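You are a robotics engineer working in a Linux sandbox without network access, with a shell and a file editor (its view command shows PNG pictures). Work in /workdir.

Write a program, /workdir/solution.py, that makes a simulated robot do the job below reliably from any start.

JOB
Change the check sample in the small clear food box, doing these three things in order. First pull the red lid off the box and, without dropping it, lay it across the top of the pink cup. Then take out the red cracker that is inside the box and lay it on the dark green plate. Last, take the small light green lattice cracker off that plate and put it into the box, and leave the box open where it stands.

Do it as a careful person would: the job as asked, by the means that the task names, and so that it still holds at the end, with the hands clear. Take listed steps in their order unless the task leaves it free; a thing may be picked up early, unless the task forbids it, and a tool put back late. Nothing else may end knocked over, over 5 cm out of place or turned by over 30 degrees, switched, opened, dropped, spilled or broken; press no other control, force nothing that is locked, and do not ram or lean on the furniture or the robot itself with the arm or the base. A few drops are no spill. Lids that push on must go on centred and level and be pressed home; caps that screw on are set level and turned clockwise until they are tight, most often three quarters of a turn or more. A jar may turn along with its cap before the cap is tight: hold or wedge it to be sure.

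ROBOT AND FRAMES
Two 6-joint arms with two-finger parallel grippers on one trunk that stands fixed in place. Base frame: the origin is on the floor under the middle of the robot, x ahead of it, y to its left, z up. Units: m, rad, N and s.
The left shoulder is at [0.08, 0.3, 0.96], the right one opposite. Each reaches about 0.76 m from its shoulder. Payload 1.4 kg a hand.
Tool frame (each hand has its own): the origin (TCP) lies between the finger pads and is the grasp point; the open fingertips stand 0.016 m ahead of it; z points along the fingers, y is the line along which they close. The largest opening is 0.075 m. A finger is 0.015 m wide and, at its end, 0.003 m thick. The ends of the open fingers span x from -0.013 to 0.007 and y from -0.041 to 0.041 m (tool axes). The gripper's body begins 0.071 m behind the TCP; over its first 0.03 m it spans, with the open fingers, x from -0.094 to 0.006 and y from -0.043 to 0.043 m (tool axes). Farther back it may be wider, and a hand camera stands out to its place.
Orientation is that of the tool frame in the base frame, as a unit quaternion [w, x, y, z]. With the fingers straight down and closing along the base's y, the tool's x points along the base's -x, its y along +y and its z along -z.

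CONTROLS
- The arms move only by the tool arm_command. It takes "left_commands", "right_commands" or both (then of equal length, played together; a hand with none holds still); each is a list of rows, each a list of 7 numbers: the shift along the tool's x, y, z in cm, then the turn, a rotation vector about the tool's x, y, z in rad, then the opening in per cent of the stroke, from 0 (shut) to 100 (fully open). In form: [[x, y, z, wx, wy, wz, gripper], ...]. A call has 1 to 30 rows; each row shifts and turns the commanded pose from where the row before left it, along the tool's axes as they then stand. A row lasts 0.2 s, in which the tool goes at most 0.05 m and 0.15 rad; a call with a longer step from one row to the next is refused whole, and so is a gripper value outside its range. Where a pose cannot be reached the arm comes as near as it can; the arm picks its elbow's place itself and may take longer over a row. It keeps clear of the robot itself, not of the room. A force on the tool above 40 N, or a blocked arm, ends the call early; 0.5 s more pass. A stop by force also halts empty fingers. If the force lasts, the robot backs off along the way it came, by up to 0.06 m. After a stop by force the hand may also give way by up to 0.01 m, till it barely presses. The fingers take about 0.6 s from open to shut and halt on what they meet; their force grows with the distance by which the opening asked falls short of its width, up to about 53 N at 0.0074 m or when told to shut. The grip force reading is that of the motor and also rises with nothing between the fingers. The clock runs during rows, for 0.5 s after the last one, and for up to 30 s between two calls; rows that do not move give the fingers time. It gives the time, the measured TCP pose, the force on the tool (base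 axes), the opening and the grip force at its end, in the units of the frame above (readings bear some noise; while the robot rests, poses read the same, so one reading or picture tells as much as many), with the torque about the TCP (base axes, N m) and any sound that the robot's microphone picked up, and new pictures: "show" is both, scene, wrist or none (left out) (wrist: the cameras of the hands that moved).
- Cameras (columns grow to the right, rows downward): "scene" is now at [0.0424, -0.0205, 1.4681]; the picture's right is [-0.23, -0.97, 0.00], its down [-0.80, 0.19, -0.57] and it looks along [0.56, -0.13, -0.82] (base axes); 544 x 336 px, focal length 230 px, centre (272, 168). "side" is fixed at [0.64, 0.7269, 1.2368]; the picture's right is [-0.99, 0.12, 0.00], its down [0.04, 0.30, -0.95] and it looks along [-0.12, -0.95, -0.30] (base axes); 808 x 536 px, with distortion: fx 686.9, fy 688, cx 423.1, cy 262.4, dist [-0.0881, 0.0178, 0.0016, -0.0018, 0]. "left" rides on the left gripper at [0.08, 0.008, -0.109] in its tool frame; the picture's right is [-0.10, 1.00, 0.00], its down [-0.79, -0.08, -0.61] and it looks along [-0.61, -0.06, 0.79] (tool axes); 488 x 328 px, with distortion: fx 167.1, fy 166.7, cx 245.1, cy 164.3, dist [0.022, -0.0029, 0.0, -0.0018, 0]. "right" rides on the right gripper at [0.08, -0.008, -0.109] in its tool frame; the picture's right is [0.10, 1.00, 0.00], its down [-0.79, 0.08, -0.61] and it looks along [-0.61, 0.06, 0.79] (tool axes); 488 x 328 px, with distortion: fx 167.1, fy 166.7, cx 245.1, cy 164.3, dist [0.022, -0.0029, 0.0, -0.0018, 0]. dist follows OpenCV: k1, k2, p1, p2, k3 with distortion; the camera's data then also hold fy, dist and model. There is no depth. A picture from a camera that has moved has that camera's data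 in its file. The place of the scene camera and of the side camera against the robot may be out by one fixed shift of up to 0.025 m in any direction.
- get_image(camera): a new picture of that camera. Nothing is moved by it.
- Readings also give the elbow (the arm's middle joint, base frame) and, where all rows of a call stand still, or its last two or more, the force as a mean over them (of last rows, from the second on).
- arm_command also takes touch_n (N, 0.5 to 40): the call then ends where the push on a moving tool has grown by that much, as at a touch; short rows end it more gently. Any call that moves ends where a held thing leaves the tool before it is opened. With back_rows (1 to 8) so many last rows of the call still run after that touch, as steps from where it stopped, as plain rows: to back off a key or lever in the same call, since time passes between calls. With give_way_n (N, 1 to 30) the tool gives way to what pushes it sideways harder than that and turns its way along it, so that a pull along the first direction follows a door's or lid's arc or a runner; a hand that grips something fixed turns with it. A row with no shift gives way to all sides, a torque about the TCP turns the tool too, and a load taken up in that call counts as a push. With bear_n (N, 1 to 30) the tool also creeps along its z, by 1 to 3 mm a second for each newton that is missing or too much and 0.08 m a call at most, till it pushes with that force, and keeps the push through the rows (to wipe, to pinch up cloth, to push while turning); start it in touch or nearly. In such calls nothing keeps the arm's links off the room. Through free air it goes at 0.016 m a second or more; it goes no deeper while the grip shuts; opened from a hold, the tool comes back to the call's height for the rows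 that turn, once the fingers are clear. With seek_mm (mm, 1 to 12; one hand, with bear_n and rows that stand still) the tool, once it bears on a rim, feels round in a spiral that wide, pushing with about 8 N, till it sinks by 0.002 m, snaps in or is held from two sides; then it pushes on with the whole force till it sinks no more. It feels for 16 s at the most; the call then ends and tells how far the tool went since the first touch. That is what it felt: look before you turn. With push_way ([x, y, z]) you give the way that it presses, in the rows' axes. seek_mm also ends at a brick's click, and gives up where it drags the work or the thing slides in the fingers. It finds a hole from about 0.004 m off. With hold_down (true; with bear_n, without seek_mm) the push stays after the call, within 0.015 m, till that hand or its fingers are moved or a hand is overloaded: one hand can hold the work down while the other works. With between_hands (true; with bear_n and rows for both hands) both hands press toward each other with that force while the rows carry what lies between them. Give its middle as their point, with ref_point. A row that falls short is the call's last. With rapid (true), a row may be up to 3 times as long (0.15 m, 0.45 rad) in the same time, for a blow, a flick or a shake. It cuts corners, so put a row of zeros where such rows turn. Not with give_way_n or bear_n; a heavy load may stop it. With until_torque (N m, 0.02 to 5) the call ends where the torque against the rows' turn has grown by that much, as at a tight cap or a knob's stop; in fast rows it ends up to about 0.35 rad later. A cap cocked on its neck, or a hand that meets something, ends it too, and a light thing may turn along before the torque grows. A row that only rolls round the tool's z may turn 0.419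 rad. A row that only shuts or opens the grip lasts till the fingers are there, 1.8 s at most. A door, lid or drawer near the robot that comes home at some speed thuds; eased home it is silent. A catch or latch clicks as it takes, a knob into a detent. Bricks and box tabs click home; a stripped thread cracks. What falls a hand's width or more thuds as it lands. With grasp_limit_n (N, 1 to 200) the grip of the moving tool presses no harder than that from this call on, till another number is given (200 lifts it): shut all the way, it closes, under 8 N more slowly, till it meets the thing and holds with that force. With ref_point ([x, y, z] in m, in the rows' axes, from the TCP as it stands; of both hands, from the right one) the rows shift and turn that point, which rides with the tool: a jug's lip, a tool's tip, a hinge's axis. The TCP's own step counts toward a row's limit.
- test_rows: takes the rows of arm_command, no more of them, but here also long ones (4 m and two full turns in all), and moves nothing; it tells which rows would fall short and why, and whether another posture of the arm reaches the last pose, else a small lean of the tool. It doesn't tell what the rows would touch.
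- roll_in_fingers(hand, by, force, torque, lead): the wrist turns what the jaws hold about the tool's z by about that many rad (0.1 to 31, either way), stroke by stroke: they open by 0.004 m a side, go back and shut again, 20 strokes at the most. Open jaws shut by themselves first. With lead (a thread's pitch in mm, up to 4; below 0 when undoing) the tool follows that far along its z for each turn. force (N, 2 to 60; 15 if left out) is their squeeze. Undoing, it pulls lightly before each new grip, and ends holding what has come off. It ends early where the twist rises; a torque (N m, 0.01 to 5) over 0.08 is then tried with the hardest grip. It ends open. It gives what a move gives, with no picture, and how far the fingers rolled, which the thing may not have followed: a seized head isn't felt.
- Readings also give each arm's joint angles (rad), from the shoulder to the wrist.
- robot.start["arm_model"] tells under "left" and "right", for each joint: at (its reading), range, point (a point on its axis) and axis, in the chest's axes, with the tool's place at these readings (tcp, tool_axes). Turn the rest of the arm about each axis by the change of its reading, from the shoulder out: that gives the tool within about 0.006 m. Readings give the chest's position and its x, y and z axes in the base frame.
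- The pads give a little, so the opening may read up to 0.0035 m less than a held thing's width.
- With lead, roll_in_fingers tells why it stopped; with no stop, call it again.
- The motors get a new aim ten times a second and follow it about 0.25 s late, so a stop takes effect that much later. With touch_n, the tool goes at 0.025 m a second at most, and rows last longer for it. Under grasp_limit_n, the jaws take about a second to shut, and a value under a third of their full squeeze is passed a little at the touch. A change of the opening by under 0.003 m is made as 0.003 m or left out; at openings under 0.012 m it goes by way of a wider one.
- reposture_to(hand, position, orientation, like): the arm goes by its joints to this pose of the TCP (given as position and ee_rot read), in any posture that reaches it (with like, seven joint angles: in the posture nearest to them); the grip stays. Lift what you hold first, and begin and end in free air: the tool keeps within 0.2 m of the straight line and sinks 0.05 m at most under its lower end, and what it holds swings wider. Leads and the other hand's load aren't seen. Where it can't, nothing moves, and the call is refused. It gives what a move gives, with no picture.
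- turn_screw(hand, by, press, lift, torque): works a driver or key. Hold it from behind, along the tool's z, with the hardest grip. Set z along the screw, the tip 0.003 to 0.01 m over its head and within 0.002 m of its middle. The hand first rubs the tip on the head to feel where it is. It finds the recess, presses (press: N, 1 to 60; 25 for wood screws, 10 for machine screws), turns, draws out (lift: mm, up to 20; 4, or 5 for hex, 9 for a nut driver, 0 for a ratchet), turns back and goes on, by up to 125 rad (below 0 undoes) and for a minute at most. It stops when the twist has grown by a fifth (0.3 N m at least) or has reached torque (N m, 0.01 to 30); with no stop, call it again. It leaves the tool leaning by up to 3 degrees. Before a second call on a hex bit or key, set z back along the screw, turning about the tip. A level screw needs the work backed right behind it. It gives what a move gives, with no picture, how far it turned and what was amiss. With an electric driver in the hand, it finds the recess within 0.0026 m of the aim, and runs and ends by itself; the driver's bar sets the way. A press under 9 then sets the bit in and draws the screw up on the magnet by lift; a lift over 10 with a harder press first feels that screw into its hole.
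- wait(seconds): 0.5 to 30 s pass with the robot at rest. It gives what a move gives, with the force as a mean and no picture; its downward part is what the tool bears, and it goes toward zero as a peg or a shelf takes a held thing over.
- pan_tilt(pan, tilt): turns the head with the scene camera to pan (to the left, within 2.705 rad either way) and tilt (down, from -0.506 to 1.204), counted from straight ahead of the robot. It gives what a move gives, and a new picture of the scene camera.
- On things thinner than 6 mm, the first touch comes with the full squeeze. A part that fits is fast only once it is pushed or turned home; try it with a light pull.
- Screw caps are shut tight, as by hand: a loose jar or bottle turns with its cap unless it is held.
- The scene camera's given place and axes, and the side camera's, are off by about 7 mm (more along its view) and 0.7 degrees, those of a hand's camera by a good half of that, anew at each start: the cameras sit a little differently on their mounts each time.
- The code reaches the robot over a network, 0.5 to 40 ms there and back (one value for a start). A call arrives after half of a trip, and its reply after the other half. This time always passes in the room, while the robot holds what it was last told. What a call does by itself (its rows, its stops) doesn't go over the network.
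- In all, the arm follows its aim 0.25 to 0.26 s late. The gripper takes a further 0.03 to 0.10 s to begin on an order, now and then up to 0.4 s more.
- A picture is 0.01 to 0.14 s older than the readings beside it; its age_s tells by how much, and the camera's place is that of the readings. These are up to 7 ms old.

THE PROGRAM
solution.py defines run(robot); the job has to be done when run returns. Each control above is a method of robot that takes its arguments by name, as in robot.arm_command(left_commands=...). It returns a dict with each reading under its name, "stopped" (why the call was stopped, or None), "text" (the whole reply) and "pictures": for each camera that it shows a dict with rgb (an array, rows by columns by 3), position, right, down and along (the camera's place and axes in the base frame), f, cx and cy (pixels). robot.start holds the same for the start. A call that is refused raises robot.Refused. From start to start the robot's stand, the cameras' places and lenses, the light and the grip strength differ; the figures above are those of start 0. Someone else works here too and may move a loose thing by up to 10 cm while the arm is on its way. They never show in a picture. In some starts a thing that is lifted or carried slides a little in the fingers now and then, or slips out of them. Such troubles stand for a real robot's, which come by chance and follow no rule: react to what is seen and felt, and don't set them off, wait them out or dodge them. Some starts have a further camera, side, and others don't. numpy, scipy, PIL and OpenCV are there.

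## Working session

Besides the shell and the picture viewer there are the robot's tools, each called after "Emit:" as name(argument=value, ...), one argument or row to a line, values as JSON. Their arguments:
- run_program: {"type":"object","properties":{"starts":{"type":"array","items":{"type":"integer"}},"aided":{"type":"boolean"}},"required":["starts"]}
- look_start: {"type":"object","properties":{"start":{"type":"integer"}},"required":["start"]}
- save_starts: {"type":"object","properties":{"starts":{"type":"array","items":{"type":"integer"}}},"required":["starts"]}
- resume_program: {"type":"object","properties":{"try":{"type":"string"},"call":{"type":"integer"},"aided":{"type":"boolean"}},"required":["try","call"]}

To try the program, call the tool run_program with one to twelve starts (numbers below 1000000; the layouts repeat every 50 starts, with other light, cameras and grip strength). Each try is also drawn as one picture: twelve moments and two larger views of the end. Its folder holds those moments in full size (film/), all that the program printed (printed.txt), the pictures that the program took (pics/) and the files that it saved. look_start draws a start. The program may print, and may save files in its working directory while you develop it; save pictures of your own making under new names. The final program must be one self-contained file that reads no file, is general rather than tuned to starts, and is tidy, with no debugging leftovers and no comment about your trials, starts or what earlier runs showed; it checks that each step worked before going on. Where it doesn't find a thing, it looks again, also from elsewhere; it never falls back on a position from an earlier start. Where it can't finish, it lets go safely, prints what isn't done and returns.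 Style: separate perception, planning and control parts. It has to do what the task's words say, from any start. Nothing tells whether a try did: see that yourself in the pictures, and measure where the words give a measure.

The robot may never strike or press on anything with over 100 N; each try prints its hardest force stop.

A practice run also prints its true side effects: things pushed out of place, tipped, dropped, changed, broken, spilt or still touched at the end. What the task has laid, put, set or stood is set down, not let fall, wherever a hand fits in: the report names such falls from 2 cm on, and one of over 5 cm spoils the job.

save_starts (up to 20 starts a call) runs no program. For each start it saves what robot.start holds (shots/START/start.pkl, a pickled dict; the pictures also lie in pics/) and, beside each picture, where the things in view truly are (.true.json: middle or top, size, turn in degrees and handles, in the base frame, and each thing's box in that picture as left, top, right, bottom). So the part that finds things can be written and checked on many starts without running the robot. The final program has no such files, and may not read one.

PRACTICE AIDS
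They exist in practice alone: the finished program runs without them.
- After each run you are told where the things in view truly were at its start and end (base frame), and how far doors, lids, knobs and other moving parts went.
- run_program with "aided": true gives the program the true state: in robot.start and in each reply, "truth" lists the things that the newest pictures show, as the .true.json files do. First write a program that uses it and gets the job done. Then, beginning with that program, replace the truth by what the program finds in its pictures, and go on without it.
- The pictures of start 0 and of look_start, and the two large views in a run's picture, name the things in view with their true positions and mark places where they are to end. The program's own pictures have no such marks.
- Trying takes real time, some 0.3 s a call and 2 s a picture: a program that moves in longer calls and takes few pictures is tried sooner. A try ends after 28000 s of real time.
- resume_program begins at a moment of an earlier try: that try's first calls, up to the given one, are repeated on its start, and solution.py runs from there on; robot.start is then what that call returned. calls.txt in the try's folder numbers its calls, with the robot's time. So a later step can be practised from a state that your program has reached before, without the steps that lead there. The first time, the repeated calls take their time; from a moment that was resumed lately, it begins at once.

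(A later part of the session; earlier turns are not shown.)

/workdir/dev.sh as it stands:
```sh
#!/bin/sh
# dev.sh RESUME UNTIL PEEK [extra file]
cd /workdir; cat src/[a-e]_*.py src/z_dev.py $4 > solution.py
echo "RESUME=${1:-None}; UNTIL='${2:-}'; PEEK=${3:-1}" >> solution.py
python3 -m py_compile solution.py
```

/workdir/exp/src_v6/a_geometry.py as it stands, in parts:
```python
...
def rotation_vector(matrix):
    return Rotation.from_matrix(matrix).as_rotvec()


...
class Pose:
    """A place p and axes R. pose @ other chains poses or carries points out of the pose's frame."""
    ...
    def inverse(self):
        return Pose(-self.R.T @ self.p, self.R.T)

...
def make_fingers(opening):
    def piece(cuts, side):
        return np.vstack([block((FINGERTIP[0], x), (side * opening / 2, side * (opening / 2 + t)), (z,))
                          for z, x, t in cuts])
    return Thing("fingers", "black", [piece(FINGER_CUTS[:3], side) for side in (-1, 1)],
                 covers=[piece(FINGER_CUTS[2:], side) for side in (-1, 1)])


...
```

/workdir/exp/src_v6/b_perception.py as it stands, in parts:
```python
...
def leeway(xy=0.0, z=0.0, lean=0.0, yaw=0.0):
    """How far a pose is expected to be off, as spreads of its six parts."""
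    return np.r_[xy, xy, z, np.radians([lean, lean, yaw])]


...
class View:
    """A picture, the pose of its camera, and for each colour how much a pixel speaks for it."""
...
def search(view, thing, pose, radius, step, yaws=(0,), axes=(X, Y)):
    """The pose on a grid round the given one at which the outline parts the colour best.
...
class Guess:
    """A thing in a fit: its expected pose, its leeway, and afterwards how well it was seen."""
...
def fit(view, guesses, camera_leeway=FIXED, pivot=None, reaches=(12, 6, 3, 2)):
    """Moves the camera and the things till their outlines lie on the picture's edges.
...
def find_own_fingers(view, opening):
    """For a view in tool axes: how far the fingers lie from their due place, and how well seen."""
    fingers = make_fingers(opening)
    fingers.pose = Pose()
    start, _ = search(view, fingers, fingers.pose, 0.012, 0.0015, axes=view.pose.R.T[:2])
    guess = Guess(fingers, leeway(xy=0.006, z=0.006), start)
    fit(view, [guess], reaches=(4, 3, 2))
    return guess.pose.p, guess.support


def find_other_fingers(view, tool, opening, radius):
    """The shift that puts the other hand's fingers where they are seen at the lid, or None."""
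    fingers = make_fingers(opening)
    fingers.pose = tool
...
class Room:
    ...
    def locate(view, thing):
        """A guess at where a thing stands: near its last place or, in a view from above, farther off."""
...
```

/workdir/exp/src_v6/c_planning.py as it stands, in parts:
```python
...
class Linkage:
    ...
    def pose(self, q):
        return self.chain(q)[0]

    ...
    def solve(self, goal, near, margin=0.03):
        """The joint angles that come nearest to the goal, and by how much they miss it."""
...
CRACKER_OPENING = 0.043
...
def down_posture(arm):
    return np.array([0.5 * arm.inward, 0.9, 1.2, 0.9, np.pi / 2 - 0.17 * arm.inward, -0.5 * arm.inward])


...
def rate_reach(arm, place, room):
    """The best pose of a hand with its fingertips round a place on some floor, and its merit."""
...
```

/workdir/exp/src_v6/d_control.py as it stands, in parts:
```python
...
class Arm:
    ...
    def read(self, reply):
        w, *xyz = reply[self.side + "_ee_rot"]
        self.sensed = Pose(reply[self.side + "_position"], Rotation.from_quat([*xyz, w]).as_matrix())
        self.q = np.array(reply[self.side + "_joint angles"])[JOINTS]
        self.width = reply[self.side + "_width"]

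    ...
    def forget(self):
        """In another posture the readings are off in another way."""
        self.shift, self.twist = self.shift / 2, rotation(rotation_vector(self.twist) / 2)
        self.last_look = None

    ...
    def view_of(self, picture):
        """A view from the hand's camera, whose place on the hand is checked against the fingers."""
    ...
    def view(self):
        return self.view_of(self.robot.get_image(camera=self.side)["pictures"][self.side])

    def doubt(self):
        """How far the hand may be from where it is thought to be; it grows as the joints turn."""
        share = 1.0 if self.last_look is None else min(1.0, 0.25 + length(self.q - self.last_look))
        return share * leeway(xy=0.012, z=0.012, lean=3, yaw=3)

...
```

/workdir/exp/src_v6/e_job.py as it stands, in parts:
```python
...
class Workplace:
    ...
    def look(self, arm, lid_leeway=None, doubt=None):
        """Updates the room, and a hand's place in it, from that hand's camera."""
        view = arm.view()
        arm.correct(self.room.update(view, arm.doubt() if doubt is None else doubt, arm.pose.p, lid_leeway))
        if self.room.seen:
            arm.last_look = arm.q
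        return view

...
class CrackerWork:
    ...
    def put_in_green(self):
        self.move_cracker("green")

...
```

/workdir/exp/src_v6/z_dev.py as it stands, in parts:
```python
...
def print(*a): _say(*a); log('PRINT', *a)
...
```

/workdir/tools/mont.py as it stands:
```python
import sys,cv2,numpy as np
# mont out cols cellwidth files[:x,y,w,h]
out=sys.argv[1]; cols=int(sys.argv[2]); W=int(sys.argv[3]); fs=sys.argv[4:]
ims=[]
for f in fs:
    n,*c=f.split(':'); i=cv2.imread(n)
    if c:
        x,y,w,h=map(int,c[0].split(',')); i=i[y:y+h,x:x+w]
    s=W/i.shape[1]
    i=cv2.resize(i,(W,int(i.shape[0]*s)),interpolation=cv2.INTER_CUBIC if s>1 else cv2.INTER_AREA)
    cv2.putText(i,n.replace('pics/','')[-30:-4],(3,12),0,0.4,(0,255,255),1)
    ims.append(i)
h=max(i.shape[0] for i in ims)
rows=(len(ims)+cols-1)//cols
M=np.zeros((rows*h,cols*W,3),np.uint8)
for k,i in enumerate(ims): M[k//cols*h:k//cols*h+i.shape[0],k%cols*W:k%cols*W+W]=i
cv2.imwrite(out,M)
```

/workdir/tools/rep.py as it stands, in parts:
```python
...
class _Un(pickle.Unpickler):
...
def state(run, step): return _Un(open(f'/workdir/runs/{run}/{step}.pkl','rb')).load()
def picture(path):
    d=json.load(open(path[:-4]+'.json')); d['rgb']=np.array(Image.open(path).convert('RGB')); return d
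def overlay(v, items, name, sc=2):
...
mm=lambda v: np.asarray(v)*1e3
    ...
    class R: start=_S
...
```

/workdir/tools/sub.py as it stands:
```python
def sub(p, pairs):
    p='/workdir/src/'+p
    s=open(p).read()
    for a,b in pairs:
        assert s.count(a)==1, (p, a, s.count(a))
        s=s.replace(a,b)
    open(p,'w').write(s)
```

```bash
cd /workdir && python3 - <<'EOF'
import sys; sys.path.insert(0,'tools')
from sub import sub
sub('src/b_perception.py', [('''    fingers.pose = Pose()
    start, _ = search(view, fingers, fingers.pose, 0.012, 0.0015, axes=view.pose.R.T[:2])
    guess = Guess(fingers, leeway(xy=0.006, z=0.006), start)
    fit(view, [guess], reaches=(4, 3, 2))
    return guess.pose.p, guess.support
''','''    fingers.pose = Pose()
    *across, along = view.pose.R.T
    guesses = []
    for depth in (0, -0.005, 0.005, -0.01, 0.01, -0.015, 0.015):
        start, _ = search(view, fingers, Pose(depth * along), 0.012, 0.0015, axes=across)
        guesses.append(Guess(fingers, leeway(xy=0.006, z=0.006), start))
        fit(view, guesses[-1:], reaches=(4, 3, 2))
    best = max(guesses, key=lambda guess: guess.support)
    return best.pose.p, best.support
''')])
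EOF
cat > exp/f0.py <<'EOF'
def old(view, opening):
    fingers = make_fingers(opening)
    fingers.pose = Pose()
    start, _ = search(view, fingers, fingers.pose, 0.012, 0.0015, axes=view.pose.R.T[:2])
    guess = Guess(fingers, leeway(xy=0.006, z=0.006), start)
    fit(view, [guess], reaches=(4, 3, 2))
    return guess.pose.p, guess.support
EOF
python3 tools/mount2.py exp/f0.py; grep -n "look\|==\|PRINT\|elsewhere" runs/063_start321/log.txt | sed -n '/bring_lid_to_cup/,/take_out_red/p' | cut -c1-230; grep "look\|==" runs/063_start318/log.txt | sed -n '/lay_lid/,$p' | cut -c1-200
```

```text
left old 63 mean [ 0.1 -0.4  0.7] sd [3.4 2.6 3.8] support [47. 93. 93. 95. 96. 97.]
left new 63 mean [ 0.1 -0.4  0.7] sd [3.4 2.6 3.8] support [47. 93. 93. 95. 96. 97.]
right old 63 mean [-0.1  0.2  0.2] sd [3.9 2.6 3.6] support [46. 62. 65. 72. 77. 83.]
right new 63 mean [-0.1  0.2  0.2] sd [3.9 2.6 3.6] support [46. 62. 65. 72. 77. 83.]
time 0.013828415719289628
(23, 'right') [ 9.9 -5.2 -2.7] 0.54 -> [ 9.9 -5.2 -2.7] 0.54
(28, 'right') [ 1.  -4.8 -1.4] 0.46 -> [ 1.  -4.8 -1.4] 0.46
(45, 'right') [-0.2  4.   1.4] 0.6 -> [-0.2  4.   1.4] 0.6
('063_start319', 'left') [ 1.7 -3.2 -1.3] 0.47 -> [ 1.7 -3.2 -1.3] 0.47
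69:== bring_lid_to_cup call 86 t 85.1
70:[88] look r err [-8.5 -3.1  4.3] [ 0.8 -0.4 -0.5] seen clp lid [432.5 102.7 946. ] y-8.3 t4.8 tip [ -23.9 -130.3   96. ] cup [558.9  -6.8] lid*[437 107 938] y-7 t4
71:PRINT Trying again: the cup has been moved.
72:[89] look r err [-8.5 -3.   4.2] [ 0.7 -0.5 -0.5] seen clp lid [432.9 102.6 945.5] y-8.2 t4.7 tip [ -24.5 -130.2   96.2] cup [558.6  -7. ] lid*[437 107 938] y-7 t4
74:== bring_lid_to_cup call 90 t 88.5
75:[92] look r err [-7.2 -4.6  3.3] [ 0.6 -0.2 -0.7] seen clp lid [418.  107.5 942.5] y-4.0 t2.0 tip [ -48.  -141.6   96.3] cup [557.7  -6.5] lid*[419 111 937] y-3 t1
77:[94] look r err [-7.  -4.7  3.6] [ 0.7 -0.1 -0.8] seen clp lid [533.4  84.4 942.4] y-9.8 t1.3 tip [-150.6 -144.5   88.5] cup [557.9  -6.5] lid*[538  90 934] y-9 t1
79:[96] look r err [-6.9 -4.6  3.4] [ 0.6  0.  -0.7] seen lp lid [558.3  -6.5 939.7] y-10.3 t1.3 tip [-189.6  -59.1   97.4] cup [557.9  -6.5] lid*[563   0 933] y-9 t1
80:      elsewhere [ 8. -8.  0.] 0.66 near 0.65
82:== lay_lid call 98 t 95.2
84:[101] look r err [-6.8 -4.4  3.2] [ 0.5  0.1 -0.7] seen lp lid [557.6  -7.1 920.4] y-10.0 t1.3 tip [-188.5  -58.9  116.8] cup [557.9  -6.5] lid*[562  -1 914] y-9 t1
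86:[104] look r err [-6.7 -4.3  3. ] [ 0.4  0.2 -0.7] seen lp lid [558.   -7.  903.4] y-10.3 t0.7 tip [-188.6  -58.5  133.7] cup [557.9  -6.5] lid*[562  -1 898] y-9 t0
88:[109] look r err [-6.6 -4.1  2.8] [ 0.3  0.2 -0.6] seen lp lid [558.1  -7.1 903. ] y-10.4 t1.1 tip [-188.1  -58.8  135. ] cup [557.9  -6.5] lid*[562  -1 898] y-9 t0
90:== take_out_red call 110 t 108.0
== lay_lid call 109 t 108.0
[112] look r err [ 7.7 -4.8 -3.5] [-1.6  1.6 -1.4] seen lp lid [658.8 -45.6 924.8] y-5.1 t0.2 tip [-200.8  -26.8  122.2] cup [657.7 -44.3] lid*[663 -51 912] y-5 t1
[119] look r err [ 7.7 -4.8 -3.6] [-1.6  1.7 -1.4] seen lp lid [658.2 -45.3 910.3] y-4.8 t0.1 tip [-200.   -25.8  137.1] cup [657.7 -44.3] lid*[662 -51 899] y-5 t1
[124] look r err [ 8.  -4.8 -3.6] [-1.7  1.7 -1.4] seen lp lid [657.1 -45.  910.4] y-5.1 t0.2 tip [-198.4  -27.2  137.3] cup [657.7 -44.3] lid*[662 -51 898] y-5 t0
== take_out_red call 125 t 124.2
[131] look r err [-7.8 -2.4  5.5] [-0.5  5.4 -2.5] seen blp box [492.2  41.7 811.4] y-12.7 plate [ 505.6 -176.3] tip [ 466.7 -187.4  983.6] food box*[497  30 830] y-14 t0
[136] look r err [ -7.  -11.4   3.5] [-1.7  5.9 -2.3] seen blp box [491.9  40.  811.4] y-14.7 plate [ 505.3 -173.8] tip [485.3   0.4 900.4] food box*[497  30 830] y-14 t0
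[139] look r err [ -9.  -10.4   0.4] [-1.3  4.8 -2.7] seen bl box [490.7  39.1 811.4] y-15.0 plate [ 505.3 -173.8] tip [481.   18.7 880.3] food box*[497  30 830] y-14 t0
[142] look r err [ -8.7 -11.5   0.1] [-2.5  4.1 -3.1] seen bl box [491.2  38.2 811.4] y-14.1 plate [ 505.3 -173.8] tip [490.1  31.4 836.3] food box*[497  30 830] y-14 t0
[149] look r err [-4.8 -1.6  2.8] [-0.9  5.4 -5.6] seen blp box [491.2  38.2 811.4] y-14.1 plate [ 509.3 -177. ] tip [ 481.2 -152.6  911.1] food box*[498  30 830] y-14 t0
[151] look r err [-3.6 -3.3  3.2] [-0.7  5.4 -6.1] seen blp box [491.2  38.2 811.4] y-14.1 plate [ 510.9 -178.4] tip [ 482.7 -162.   889.9] food box*[498  30 830] y-14 t0
[158] look r err [-4.9 -4.3  3.6] [-0.5  5.4 -5.5] seen blp box [497.9  39.9 811.4] y-12.7 plate [ 509.5 -179.2] tip [ 476.9 -169.6  906. ] food box*[498  30 830] y-14 t0
== put_in_green call 159 t 173.6
[161] look r err [-5.9 -3.6  5.2] [-0.2  5.5 -4.9] seen blp box [502.2  38.8 811.4] y-12.1 plate [ 509.3 -179.1] tip [ 500.3 -206.   906.6] food box*[498  30 830] y-14 t0
[168] look r err [-5.9 -4.3  4.4] [-0.3  5.6 -4.9] seen blp box [502.8  39.5 811.4] y-12.0 plate [ 509.4 -179.2] tip [ 501.5 -201.4  886.4] food box*[498  30 830] y-14 t0
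[173] look r err [-5.4 -6.5  3.5] [-0.3  5.6 -4.7] seen blp box [502.5  41.  811.4] y-11.9 plate [ 509.5 -179.6] tip [ 507.7 -186.7  837.1] food box*[498  30 830] y-14 t0
[181] look r err [-6.9 -4.8 -0.6] [-3.   7.8 -2. ] seen bl box [487.   42.2 811.4] y-15.4 plate [ 509.5 -179.6] tip [492.1   6.4 898.4] food box*[498  30 830] y-14 t0
[184] look r err [-5.9 -8.7  0.3] [-1.7  7.8 -2.4] seen bl box [488.4  42.4 811.4] y-16.9 plate [ 509.5 -179.6] tip [478.5   8.7 902.3] food box*[498  30 830] y-14 t0
[189] look r err [-6.4 -9.2  0.5] [-1.5  6.8 -2.7] seen bl box [490.2  41.7 811.4] y-17.2 plate [ 509.5 -179.6] tip [480.8  17.4 885.3] food box*[498  30 830] y-14 t0
[199] look r err [-4.8 -9.9  2.2] [-2.2  6.6 -2.9] seen bl box [493.6  38.6 811.4] y-15.6 plate [ 509.5 -179.6] tip [479.9  13.1 896.1] food box*[497  30 830] y-14 t0
== check_all call 200 t 220.5
[204] look r err [-5.6 -7.3  3.2] [ 0.1  5.6 -2.6] seen blp box [495.5  38.6 811.4] y-13.8 plate [ 507.7 -180.7] tip [ 481.9 -191.2  976.9] food box*[497  30 830] y-14 t0
[205] look r err [-5.9 -7.3  3.1] [ 0.1  5.6 -2.6] seen blp box [495.7  38.5 811.4] y-13.7 plate [ 507.6 -180.7] tip [ 481.6 -191.2  976.8] food box*[497  30 830] y-14 t0Traceback (most recent call last):
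  File "<stdin>", line 3, in <module>
  File "/workdir/tools/sub.py", line 3, in sub
    s=open(p).read()
      ~~~~^^^
FileNotFoundError: [Errno 2] No such file or directory: '/workdir/src/src/b_perception.py'
```

```bash
cd /workdir && python3 - <<'EOF'
import sys; sys.path.insert(0,'tools')
from sub import sub
sub('b_perception.py', [('''    fingers.pose = Pose()
    start, _ = search(view, fingers, fingers.pose, 0.012, 0.0015, axes=view.pose.R.T[:2])
    guess = Guess(fingers, leeway(xy=0.006, z=0.006), start)
    fit(view, [guess], reaches=(4, 3, 2))
    return guess.pose.p, guess.support
''','''    fingers.pose = Pose()
    *across, along = view.pose.R.T
    guesses = []
    for depth in (0, -0.005, 0.005, -0.01, 0.01, -0.015, 0.015):
        start, _ = search(view, fingers, Pose(depth * along), 0.012, 0.0015, axes=across)
        guesses.append(Guess(fingers, leeway(xy=0.006, z=0.006), start))
        fit(view, guesses[-1:], reaches=(4, 3, 2))
    best = max(guesses, key=lambda guess: guess.support)
    return best.pose.p, best.support
''')])
EOF
python3 tools/mount2.py exp/f0.py; grep  "look\|==" runs/063_start321/log.txt | sed -n '1,/bring_lid_to_cup/p' | cut -c1-190
```

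```text
left old 63 mean [ 0.1 -0.4  0.7] sd [3.4 2.6 3.8] support [47. 93. 93. 95. 96. 97.]
left new 63 mean [ 0.2 -0.4  0.5] sd [3.5 2.6 4. ] support [93. 93. 94. 95. 96. 97.]
right old 63 mean [-0.1  0.2  0.2] sd [3.9 2.6 3.6] support [46. 62. 65. 72. 77. 83.]
right new 63 mean [ 0.2  0.  -0.4] sd [4.  2.6 4.4] support [62. 65. 66. 72. 77. 85.]
time 0.08429478842114645
(28, 'right') [ 1.  -4.8 -1.4] 0.46 -> [  7.3  -1.8 -13.3] 0.94
('063_start319', 'left') [ 1.7 -3.2 -1.3] 0.47 -> [  6.7   0.1 -10.2] 0.94
== find_things call 0 t 0.0
[4] look r err [ -5.3 -15.6  10.8] [0.6 1.  0. ] seen clp lid [394.6  66.5 871.9] y-0.5 t0.0 tip [-98.9 -46.1 139.9] cup [551.9 -14.2] lid*[400  80 859] y0 t0
== pinch_lid call 5 t 10.7
[8] look r err [-2.9 -7.3  4.5] [1.  1.1 0.2] seen clp lid [398.4  75.4 865.5] y-0.3 t0.0 tip [-96.9 -31.  130.2] cup [586.2  -5.3] lid*[400  80 859] y0 t0
[9] look l err [-14.8  -0.2  10.2] [-0.5  0.4 -0.5] seen clp lid [398.4  75.4 865.5] y-0.3 t0.0 tip [-73.3 110.4 168.8] cup [586.2  -5.3] lid*[400  80 859] y0 t0
[11] look r err [-3.1 -7.3  4.4] [1.  1.1 0.2] seen clp lid [398.1  75.4 865.5] y-0.4 t0.0 tip [-96.7 -31.3 130.1] cup [586.8  -5.4] lid*[400  80 859] y0 t0
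[12] look l err [-3.3 -2.7  5.7] [-0.5  0.4 -0.5] seen clp lid [398.1  75.4 865.5] y-0.4 t0.0 tip [-18.1  79.   70.7] cup [586.8  -5.4] lid*[400  80 859] y0 t0
[13] look r err [-3.3 -7.2  4.4] [1.  1.1 0.2] seen clp lid [397.9  75.4 865.5] y-0.4 t0.0 tip [-96.7 -31.2 130.1] cup [587.5  -5.4] lid*[400  80 859] y0 t0
[15] look r err [-3.6 -7.2  4.4] [1.  1.1 0.2] seen clp lid [397.9  75.4 865.5] y-0.5 t0.0 tip [-96.9 -31.4 130.1] cup [588.6  -5.5] lid*[400  80 859] y0 t0
[16] look l err [-1.7 -1.1  5.3] [-0.5  0.5 -0.5] seen clp lid [397.9  75.4 865.5] y-0.5 t0.0 tip [-30.5  59.8  58.6] cup [588.6  -5.5] lid*[400  80 859] y0 t0
[17] look r err [-3.9 -7.2  4.5] [1.  1.1 0.2] seen clp lid [397.1  75.4 865.5] y-0.5 t0.0 tip [-96.5 -31.3 130.2] cup [590.3  -5.6] lid*[400  80 859] y0 t0
[20] look r err [-4.3 -7.2  5. ] [1.1 1.1 0.2] seen clp lid [398.1  75.4 865.5] y0.1 t0.0 tip [-98.2 -30.4 130.7] cup [590.2  -5.6] lid*[400  80 859] y0 t0
[23] look r err [-4.3 -7.2  5.4] [1.1 1.2 0.2] seen clp lid [397.9  75.5 865.5] y0.2 t0.0 tip [-98.  -30.2 131.1] cup [590.2  -5.6] lid*[400  80 859] y0 t0
[25] look r err [-4.3 -6.9  5.7] [1.1 1.3 0.2] seen clp lid [398.1  74.5 865.5] y0.9 t0.0 tip [-98.6 -27.7 131.4] cup [590.3  -5.3] lid*[400  79 859] y1 t0
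== lift_box call 27 t 28.9
[30] look r err [-4.3 -6.8  6.7] [1.2 1.5 0.2] seen clp lid [421.1  71.  896. ] y-5.6 t4.3 tip [-120.3  -35.5   96.9] cup [591.6  -5.2] lid*[425  76 888] y-5 t3
[32] look r err [-4.4 -6.8  7.5] [1.3 1.5 0.2] seen clp lid [425.6  75.  897.8] y-6.6 t1.9 tip [-122.7  -43.8   96.9] cup [591.6  -5.4] lid*[428  80 888] y-6 t0
== clasp_box call 33 t 32.8
[35] look r err [-8.2 -4.7  3.8] [0.8 0.5 0.3] seen lp lid [425.2  75.5 896.1] y-7.2 t1.9 tip [-103.5   -0.5   53.3] cup [591.6  -5.4] lid*[429  80 888] y-6 t0
[37] look r err [-7.4 -5.   4.9] [ 0.9  0.6 -0.1] seen lp lid [425.5  75.8 895.5] y-6.6 t1.8 tip [-72.2   0.2   5.1] cup [591.6  -5.4] lid*[429  80 888] y-6 t0
[45] look r err [-7.1 -4.9  4.5] [ 1.   0.6 -0.1] seen lp lid [425.2  75.8 895. ] y-6.7 t1.7 tip [-57.6  -0.5   3.2] cup [591.6  -5.4] lid*[429  80 887] y-7 t1
[47] look r err [-5.7 -4.7  5.3] [0.9 0.7 0. ] seen lp lid [424.   75.8 894.3] y-7.2 t1.3 tip [-38.8   0.8   6.5] cup [591.6  -5.4] lid*[429  80 887] y-7 t1
[49] look r err [-6. -5.  5.] [0.8 0.7 0. ] seen lp lid [423.9  75.9 894.3] y-7.2 t1.0 tip [-39.1   0.5   6.6] cup [591.6  -5.4] lid*[429  80 887] y-7 t1
== pull_lid call 50 t 46.4
== peel_lid call 57 t 55.1
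[63] look r err [-5.1 -5.9  3.9] [ 0.8  0.5 -0.2] seen lp lid [423.4  93.2 904.1] y-7.0 t1.8 tip [-41.2 -20.8  -4.7] cup [591.6  -5.4] lid*[430  97 897] y-7 t2
== set_box_back call 64 t 62.4
[67] look r err [-5.  -6.5  3.8] [ 0.8  0.5 -0.5] seen lp lid [413.7  88.  904. ] y-4.6 t8.0 tip [-42.8 -18.  -11.6] cup [591.6  -5.4] lid*[420  92 895] y-5 t7
[70] look r err [-5.5 -6.   4.3] [ 0.8  0.4 -0.5] seen lp lid [412.9  84.7 891.8] y-5.7 t7.1 tip [-38.4 -12.3  -6.6] cup [591.6  -5.4] lid*[418  90 884] y-6 t6
[76] look r err [-5.1 -6.   4.1] [ 0.7  0.4 -0.5] seen lp lid [413.4  85.7 891.8] y-5.6 t7.0 tip [-38.6 -14.1  -6.7] cup [591.6  -5.4] lid*[419  90 883] y-6 t5
[78] look r err [-5.2 -6.   4. ] [ 0.6  0.4 -0.6] seen lp lid [414.1  86.3 892. ] y-5.8 t7.0 tip [-39.7 -14.6  -6.8] cup [591.6  -5.4] lid*[420  91 883] y-6 t4
== bring_lid_to_cup call 86 t 85.1
```

```bash
cd /workdir && python3 tools/mont.py /tmp/m.jpg 2 800 runs/063_start321/o004.jpg runs/063_start321/o008.jpg runs/063_start321/o032.jpg runs/063_start321/o088.jpg
```

```text
(no output)
```

View /tmp/m.jpg

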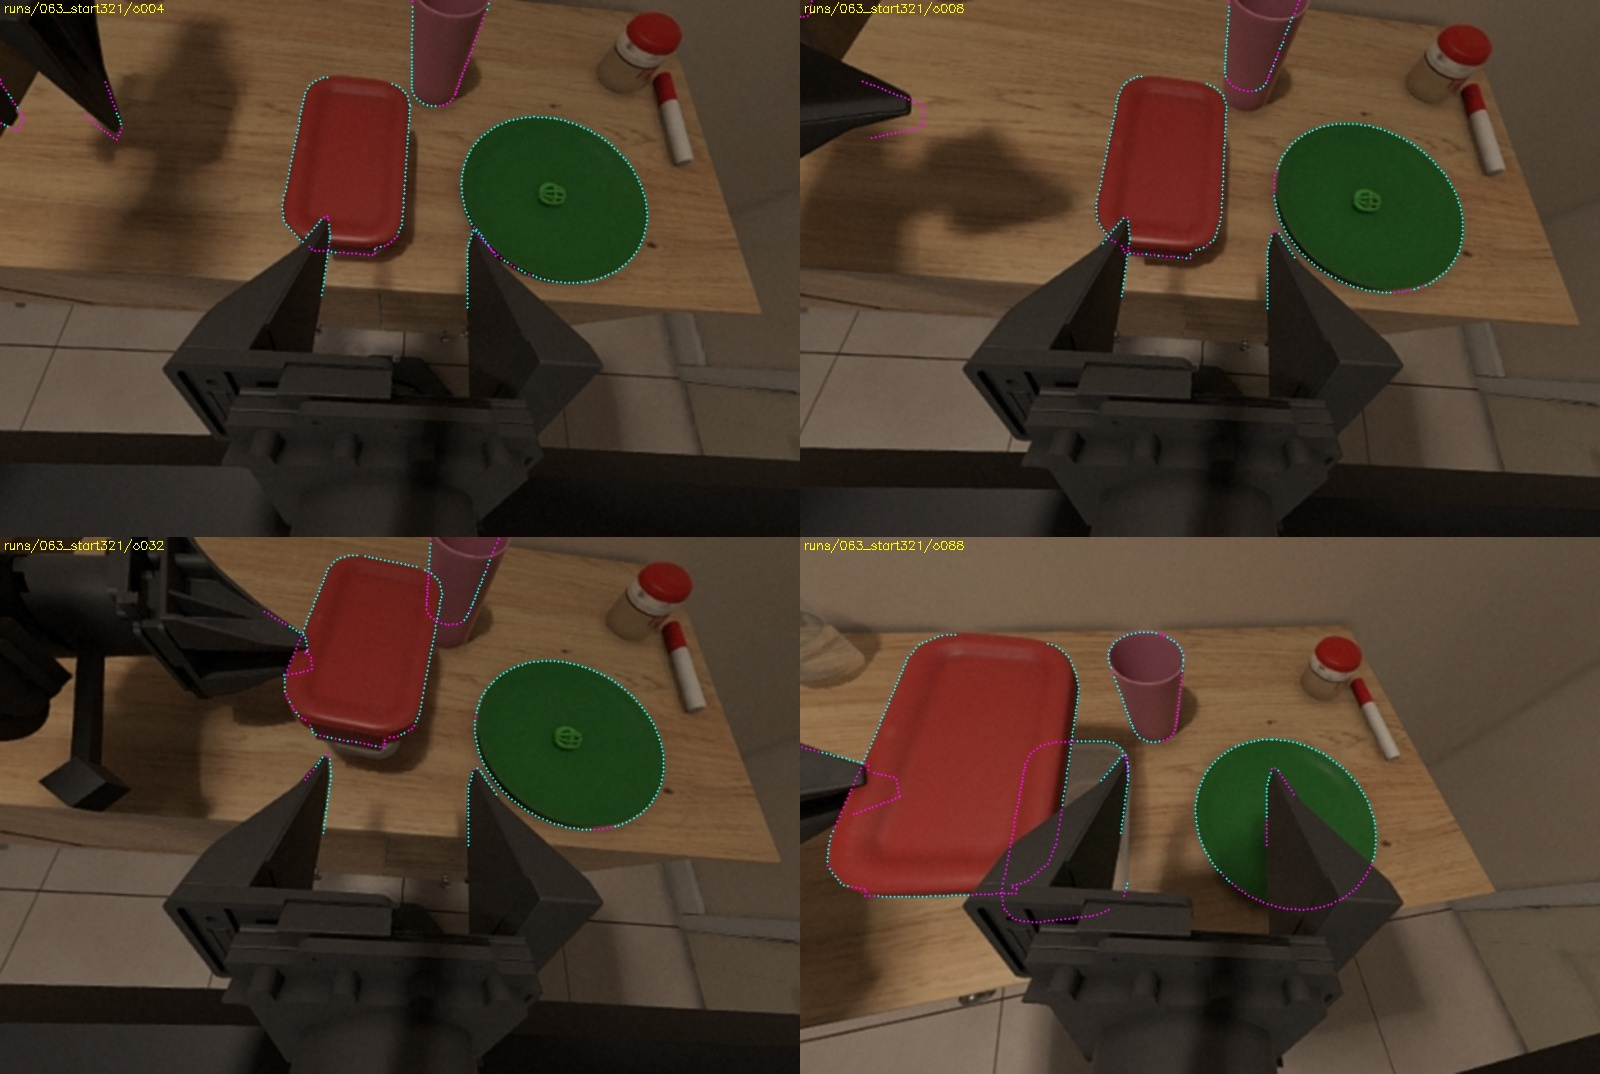

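```bash
cd /workdir && cat > /tmp/t.py <<'EOF'
exec(open('/workdir/tools/rep.py').read())
for p in sorted(glob.glob('/workdir/runs/06[0-3]*/put_in_green.pkl')):
    run=p.split('/')[-2]
    A,_=state(run,'put_in_green'); w=A['Workplace']; r=w.room
    print(run, mm(r.box.pose.p[:2]), A['CrackerWork'].hand.side, [(a.side[0], round(rate_reach(a,r.box_middle,r)[1],2), round(rate_reach(a,r.plate_middle,r)[1],2)) for a in (w.left,w.right)])
EOF
python3 /tmp/t.py; ./dev.sh None "" 0
```

```text
060_start38 [430.6  47.9] right [('l', 0.18, 0.14), ('r', 0.18, 0.18)]
060_start39 [433.9  86.7] right [('l', 0.18, 0.14), ('r', 0.18, 0.18)]
060_start41 [439.7  68.9] right [('l', np.float64(-0.03), 0.18), ('r', np.float64(-0.09), 0.18)]
060_start42 [479.8  32.1] right [('l', np.float64(0.09), 0.14), ('r', np.float64(0.12), 0.18)]
061_start43 [485.7  72.9] right [('l', np.float64(0.09), 0.15), ('r', np.float64(0.12), 0.18)]
061_start44 [442.   48.2] right [('l', 0.18, np.float64(0.13)), ('r', 0.18, 0.18)]
061_start45 [439.3  63.3] left [('l', 0.18, 0.15), ('r', 0.18, 0.18)]
061_start46 [422.3  39.6] right [('l', 0.18, 0.14), ('r', 0.18, 0.18)]
061_start47 [448.8  92.3] right [('l', 0.18, 0.15), ('r', 0.17, 0.18)]
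061_start48 [447.6  75.3] left [('l', 0.18, 0.15), ('r', 0.17, 0.18)]
063_start318 [497.9  39.9] right [('l', 0.18, 0.1), ('r', np.float64(0.17), 0.18)]
063_start319 [443.5 127.7] left [('l', 0.18, 0.18), ('r', np.float64(0.06), 0.18)]
063_start321 [409.5  83.1] right [('l', 0.18, 0.17), ('r', 0.18, 0.18)]
```

Emit:
run_program(
  starts=[318,319],
)

```text
start 318: the program ran to its end; ended at 225 s after 186 calls; force stops 0; side effects: none; picture: runs/064_start318/film.png
truly, at the start (base frame, m): food box middle [0.5, 0.03, 0.83], turned 0.0 degrees; cracker middle [0.5, 0.03, 0.812], turned -90.0 degrees; side plate middle [0.51, -0.18, 0.81], turned -90.0 degrees; cracker middle [0.51, -0.18, 0.814], turned -90.0 degrees; marker pen middle [0.63, -0.351, 0.808], turned -90.0 degrees; lid middle [0.5, 0.03, 0.859], turned 0.0 degrees; top left chest drawer middle [0.554, 0.194, 0.644], slid to 0.0 (shut 0.0, open 0.343); top right chest drawer middle [0.554, -0.194, 0.644], slid to 0.0 (shut 0.0, open 0.343); dial middle [0.71, -0.3, 0.848], turned to 0.0 degrees (shut 0.0, open 355.0); kitchen timer middle [0.71, -0.3, 0.817], turned -90.0 degrees; plastic cup middle [0.66, -0.05, 0.85], turned -90.0 degrees; tumbler middle [0.78, 0.33, 0.846], turned -90.0 degrees; dish cloth middle [0.582, 0.638, 0.801], its own corners [[0.478, 0.747, 0.801], [0.472, 0.54, 0.801], [0.681, 0.533, 0.801], [0.686, 0.74, 0.802]], 100% lying open
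truly, at the end (base frame, m): food box middle [0.496, 0.028, 0.83], turned -15.0 degrees; cracker middle [0.471, -0.166, 0.814], turned -108.0 degrees; side plate middle [0.51, -0.18, 0.81], turned -90.0 degrees; cracker middle [0.502, 0.033, 0.812], turned -83.0 degrees; marker pen middle [0.63, -0.351, 0.808], turned -90.0 degrees; marker cap middle [0.682, -0.351, 0.809], turned -90.0 degrees; dial middle [0.71, -0.3, 0.848], turned to 0.0 degrees (shut 0.0, open 355.0); kitchen timer middle [0.71, -0.3, 0.817], turned -90.0 degrees; lid middle [0.661, -0.049, 0.898], turned -9.0 degrees; top left chest drawer middle [0.554, 0.194, 0.644], slid to 0.0 (shut 0.0, open 0.343); plastic cup middle [0.66, -0.05, 0.85], turned -90.0 degrees; dish cloth middle [0.582, 0.638, 0.801], its own corners [[0.478, 0.747, 0.801], [0.472, 0.54, 0.801], [0.681, 0.533, 0.801], [0.686, 0.74, 0.802]], 100% lying open; top right chest drawer middle [0.554, -0.194, 0.644], slid to 0.0 (shut 0.0, open 0.343)
truly, parts that move: top left chest drawer slides from 0 (shut) to 343 (open) mm: 0 at the start, 0 to 0 on the way, 0 at the end; top right chest drawer slides from 0 (shut) to 343 (open) mm: 0 at the start, 0 to 0 on the way, 0 at the end; dial turns from 0 (shut) to 355 (open) degrees: 0 at the start, 0 to 0 on the way, 0 at the end; middle left chest drawer slides from 0 (shut) to 343 (open) mm: 0 at the start, 0 to 0 on the way, 0 at the end; middle right chest drawer slides from 0 (shut) to 343 (open) mm: 0 at the start, 0 to 0 on the way, 0 at the end
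The lid lies on the cup, the red cracker on the plate, the green one in the open box.

start 319: the program ran to its end; ended at 228 s after 181 calls; force stops 0; side effects: none; picture: runs/064_start319/film.png
truly, at the start (base frame, m): food box middle [0.45, 0.13, 0.83], turned 0.0 degrees; cracker middle [0.45, 0.13, 0.812], turned -90.0 degrees; side plate middle [0.46, -0.08, 0.81], turned -90.0 degrees; cracker middle [0.46, -0.08, 0.814], turned -90.0 degrees; lid middle [0.45, 0.13, 0.859], turned 0.0 degrees; marker pen middle [0.58, -0.251, 0.808], turned -90.0 degrees; marker cap middle [0.632, -0.251, 0.809], turned -90.0 degrees; top left chest drawer middle [0.504, 0.294, 0.644], slid to 0.0 (shut 0.0, open 0.343); dial middle [0.66, -0.2, 0.848], turned to 0.0 degrees (shut 0.0, open 355.0); kitchen timer middle [0.66, -0.2, 0.817], turned -90.0 degrees; plastic cup middle [0.61, 0.05, 0.85], turned -90.0 degrees; top right chest drawer middle [0.504, -0.094, 0.644], slid to 0.0 (shut 0.0, open 0.343); tumbler middle [0.73, 0.43, 0.846], turned -90.0 degrees
truly, at the end (base frame, m): food box middle [0.447, 0.122, 0.83], turned -9.0 degrees; cracker middle [0.437, -0.039, 0.814], turned -76.0 degrees; side plate middle [0.46, -0.08, 0.81], turned -90.0 degrees; cracker middle [0.451, 0.124, 0.812], turned -114.0 degrees; marker pen middle [0.58, -0.251, 0.808], turned -90.0 degrees; marker cap middle [0.632, -0.251, 0.809], turned -90.0 degrees; dial middle [0.66, -0.2, 0.848], turned to 0.0 degrees (shut 0.0, open 355.0); kitchen timer middle [0.66, -0.2, 0.817], turned -90.0 degrees; lid middle [0.612, 0.05, 0.898], turned -9.0 degrees; plastic cup middle [0.61, 0.05, 0.85], turned -90.0 degrees; top left chest drawer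 middle [0.504, 0.294, 0.644], slid to 0.0 (shut 0.0, open 0.343); tumbler middle [0.73, 0.43, 0.846], turned -90.0 degrees
truly, parts that move: top left chest drawer slides from 0 (shut) to 343 (open) mm: 0 at the start, 0 to 0 on the way, 0 at the end; dial turns from 0 (shut) to 355 (open) degrees: 0 at the start, 0 to 0 on the way, 0 at the end; top right chest drawer slides from 0 (shut) to 343 (open) mm: 0 at the start, 0 to 0 on the way, 0 at the end; middle left chest drawer slides from 0 (shut) to 343 (open) mm: 0 at the start, 0 to 0 on the way, 0 at the end; middle right chest drawer slides from 0 (shut) to 343 (open) mm: 0 at the start, 0 to 0 on the way, 0 at the end
The lid lies on the cup, the red cracker on the plate, the green one in the open box.
```

```bash
cd /workdir && ls runs/062_start318/pics | tail -22 | tr '\n' ' '; cat runs/062_start318/printed.txt; grep -n get_image runs/062_start318/calls.txt | tail -22 | tr '\n' ' '; tail -5 runs/062_start318/calls.txt; cat > /tmp/t.py <<'EOF'
exec(open('/workdir/tools/rep.py').read())
A,_=state('064_start318','take_out_red'); work=A['Workplace']; room=work.room
A0,_=state('064_start318','find_things')
mounts={s:getattr(A0['Workplace'],s).sensed.inverse() @ View(picture(f'/workdir/runs/064_start318/pics/000_{s}.png')).pose for s in ('left','right')}
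for arm in (work.left,work.right): arm.forget(); arm.q=down_posture(arm); arm.width=CRACKER_OPENING
for path in sorted(glob.glob('/workdir/runs/062_start318/pics/*.png'))[-24:]:
    side=path.split('_')[-1][:-4]
    if side not in('left','right'): print(path); continue
    arm=getattr(work,side); pic=picture(path)
    sensed=View(pic).pose @ mounts[side].inverse()
    if sensed.R[2,2]>-0.75: continue
    arm.sensed=sensed; arm.q=arm.links.solve(arm.sensed,arm.q,0.0)[0]
    arm.view=lambda: arm.view_of(pic)
    v=work.look(arm)
    n=os.path.basename(path)[:3]
    overlay(v,[(t,t.pose) for t in room.landmarks],f'/tmp/r_{n}.jpg')
    print(n,side,''.join(sorted(t.name.split()[1][0] for t in room.seen)),'lid-cup',mm((room.lid.pose.p-room.cup.pose.p)[:2]),round(room.lid.pose.yaw,1),'plate',mm(room.plate.pose.p[:2]),'box',mm(room.box.pose.p[:2]),mm(arm.shift),np.degrees(rotation_vector(arm.twist)))
EOF
python3 /tmp/t.py
```

```text
155_right.json 155_right.png 159_right.json 159_right.png 170_right.json 170_right.png 174_right.json 174_right.png 176_right.json 176_right.png 179_right.json 179_right.png 187_right.json 187_right.png 196_right.json 196_right.png 208_right.json 208_right.png 210_right.json 210_right.png 211_right.json 211_right.png Giving up: the lid is not where it was laid. Not done: checking the result.
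87:87 92.4 s get_image 89:89 94.6 s get_image 90:90 94.7 s get_image 92:92 95.9 s get_image 99:99 102.9 s get_image 104:104 109.9 s get_image 110:110 126.2 s get_image 113:113 131.1 s get_image 117:117 134.8 s get_image 124:124 142.3 s get_image 130:130 153.1 s get_image 132:132 154.4 s get_image 136:136 158.2 s get_image 146:146 170.6 s get_image 149:149 177.9 s get_image 151:151 179.4 s get_image 154:154 181.9 s get_image 161:161 193.9 s get_image 169:169 202.6 s get_image 180:180 216.1 s get_image 182:182 220.0 s get_image 183:183 220.1 s get_image 185 223.5 s arm_command
186 224.6 s arm_command
187 225.7 s arm_command
188 228.6 s arm_command
189 230.7 s arm_command
129 right blp lid-cup [1. 1.] -4.1 plate [ 507.8 -175.5] box [494.1  41.8] [-6. -2.  6.] [-0.4  5.4 -2.6]
133 right blp lid-cup [1.6 1.3] -5.0 plate [ 507.9 -172.5] box [493.1  39.8] [ -3.7 -10.3   2.6] [-1.9  5.9 -2.6]
137 right bl lid-cup [13.9  0.5] -3.4 plate [ 507.9 -172.5] box [492.3  39.1] [-6.5 -8.9  2.4] [-1.5  5.1 -2.8]
145 right bl lid-cup [8.2 4.1] -4.0 plate [ 507.9 -172.5] box [494.8  37.4] [ -4.3 -10.9   1.9] [-2.7  4.3 -3.2]
152 right blp lid-cup [  9.6 -60.3] -5.0 plate [ 509.3 -226.4] box [494.8  37.4] [ -6.7 -45.3   3.3] [-1.9  4.9 -6.8]
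155 right lp lid-cup [  0.1 -55.4] -2.6 plate [ 504.5 -228.1] box [494.8  37.4] [-10.6 -52.5   5.3] [-0.9  5.6 -3.7]
159 right blp lid-cup [  0.  -54.7] -2.3 plate [ 503.9 -225.5] box [495.1  -4.7] [-10.  -55.1   3.5] [-0.3  5.8 -3.9]
170 right blp lid-cup [  0.1 -55.1] -2.6 plate [ 503.9 -225.6] box [495.1  -6.6] [-10.  -52.9   3.5] [-0.4  5.7 -3.7]
174 right blp lid-cup [ -0.5 -54.8] -3.2 plate [ 504.7 -225.7] box [494.8  -7.6] [ -9.8 -51.5   5.7] [-0.3  5.6 -3.9]
176 right blp lid-cup [ -0.3 -54.4] -3.2 plate [ 504.8 -225.3] box [494.3  -7.4] [ -9.7 -52.6   5.1] [-0.3  5.6 -4.1]
179 right blp lid-cup [  0.3 -55.2] -2.2 plate [ 505.2 -226.2] box [493.3  -5.5] [ -9.7 -52.8   4.2] [-0.5  5.5 -3.8]
187 right blp lid-cup [ -0.5 -55.4] -6.3 plate [ 505.2 -226.2] box [492.5 -14.1] [ -4.  -62.8   1.9] [-1.4  6.  -3.2]
196 right blp lid-cup [  8.1 -57.5] -4.5 plate [ 505.2 -226.2] box [490.9 -14.4] [ -5.3 -62.6   1.4] [-1.1  5.4 -2.9]
208 right blp lid-cup [  2.2 -54.9] -6.7 plate [ 505.2 -226.2] box [493.  -14.4] [ -4.7 -60.7   4. ] [-2.2  6.3 -3.3]
210 right blp lid-cup [  1.5 -55.2] -4.0 plate [ 505.4 -229. ] box [494.  -12.4] [ -8.9 -52.4   2.9] [-0.3  5.6 -3.3]
211 right blp lid-cup [  1.8 -55.3] -3.4 plate [ 505.4 -228.9] box [494.  -12.4] [ -9.1 -52.3   2.9] [-0.3  5.5 -3.3]
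```

```bash
cd /workdir && cat > /tmp/t2.py <<'EOF'
src=open('/tmp/t.py').read()
src=src.replace("    v=work.look(arm)\n","""    if os.path.basename(path)[:3] in ('145','152','155'):
        v0=arm.view(); overlay(v0,[(t,t.pose) for t in room.landmarks],f'/tmp/r_{os.path.basename(path)[:3]}_before.jpg')
        print('   doubt',mm(arm.doubt()[:3]),np.degrees(arm.doubt()[3:]))
        for t in room.landmarks:
            g=room.locate(v0,t); near=search(v0,t,t.pose,0.032,0.008,(0,) if t.round else (-8,0,8)); far=search(v0,t,t.pose,0.128,0.008,(0,) if t.round else range(-40,41,10))
            print('  ',t.name,'near',mm(near[0].p-t.pose.p),round(near[1],2),'far',mm(far[0].p-t.pose.p),round(far[1],2), g and mm(g.leeway[:2]))
    v=work.look(arm)
""")
exec(src)
EOF
python3 /tmp/t2.py | head -22; python3 tools/mont.py /tmp/m.jpg 2 800 /tmp/r_145.jpg /tmp/r_152_before.jpg /tmp/r_152.jpg /tmp/r_155.jpg
```

```text
129 right blp lid-cup [1. 1.] -4.1 plate [ 507.8 -175.5] box [494.1  41.8] [-6. -2.  6.] [-0.4  5.4 -2.6]
133 right blp lid-cup [1.6 1.3] -5.0 plate [ 507.9 -172.5] box [493.1  39.8] [ -3.7 -10.3   2.6] [-1.9  5.9 -2.6]
137 right bl lid-cup [13.9  0.5] -3.4 plate [ 507.9 -172.5] box [492.3  39.1] [-6.5 -8.9  2.4] [-1.5  5.1 -2.8]
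   doubt [4.8 4.8 4.8] [1.2 1.2 1.2]
   green plate near [0. 0. 0.] 0.0 far [0. 0. 0.] 0.0 None
   red lid near [-16.  -8.   0.] 0.49 far [ 0. 32.  0.] 0.5 [4. 4.]
   clear box near [0. 0. 0.] 0.64 far [0. 0. 0.] 0.64 [4. 4.]
145 right bl lid-cup [8.2 4.1] -4.0 plate [ 507.9 -172.5] box [494.8  37.4] [ -4.3 -10.9   1.9] [-2.7  4.3 -3.2]
   doubt [12. 12. 12.] [3. 3. 3.]
   green plate near [  8. -16.   0.] 0.74 far [  8. -16.   0.] 0.74 [4. 4.]
   red lid near [  0. -16.   0.] 0.86 far [  0. -16.   0.] 0.87 [4. 4.]
   clear box near [ 0. 24.  0.] 0.33 far [56. 32.  0.] 0.42 [0. 0.]
152 right blp lid-cup [  9.6 -60.3] -5.0 plate [ 509.3 -226.4] box [494.8  37.4] [ -6.7 -45.3   3.3] [-1.9  4.9 -6.8]
   doubt [6.7 6.7 6.7] [1.7 1.7 1.7]
   green plate near [0. 8. 0.] 0.73 far [0. 8. 0.] 0.74 [4. 4.]
   red lid near [0. 0. 0.] 0.8 far [8. 0. 0.] 0.8 [4. 4.]
   clear box near [  8. -32.   0.] 0.33 far [ 88. -24.   0.] 0.46 [0. 0.]
155 right lp lid-cup [  0.1 -55.4] -2.6 plate [ 504.5 -228.1] box [494.8  37.4] [-10.6 -52.5   5.3] [-0.9  5.6 -3.7]
159 right blp lid-cup [  0.  -54.7] -2.3 plate [ 503.9 -225.5] box [495.1  -4.7] [-10.  -55.1   3.5] [-0.3  5.8 -3.9]
170 right blp lid-cup [  0.1 -55.1] -2.6 plate [ 503.9 -225.6] box [495.1  -6.6] [-10.  -52.9   3.5] [-0.4  5.7 -3.7]
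174 right blp lid-cup [ -0.5 -54.8] -3.2 plate [ 504.7 -225.7] box [494.8  -7.6] [ -9.8 -51.5   5.7] [-0.3  5.6 -3.9]
176 right blp lid-cup [ -0.3 -54.4] -3.2 plate [ 504.8 -225.3] box [494.3  -7.4] [ -9.7 -52.6   5.1] [-0.3  5.6 -4.1]
```

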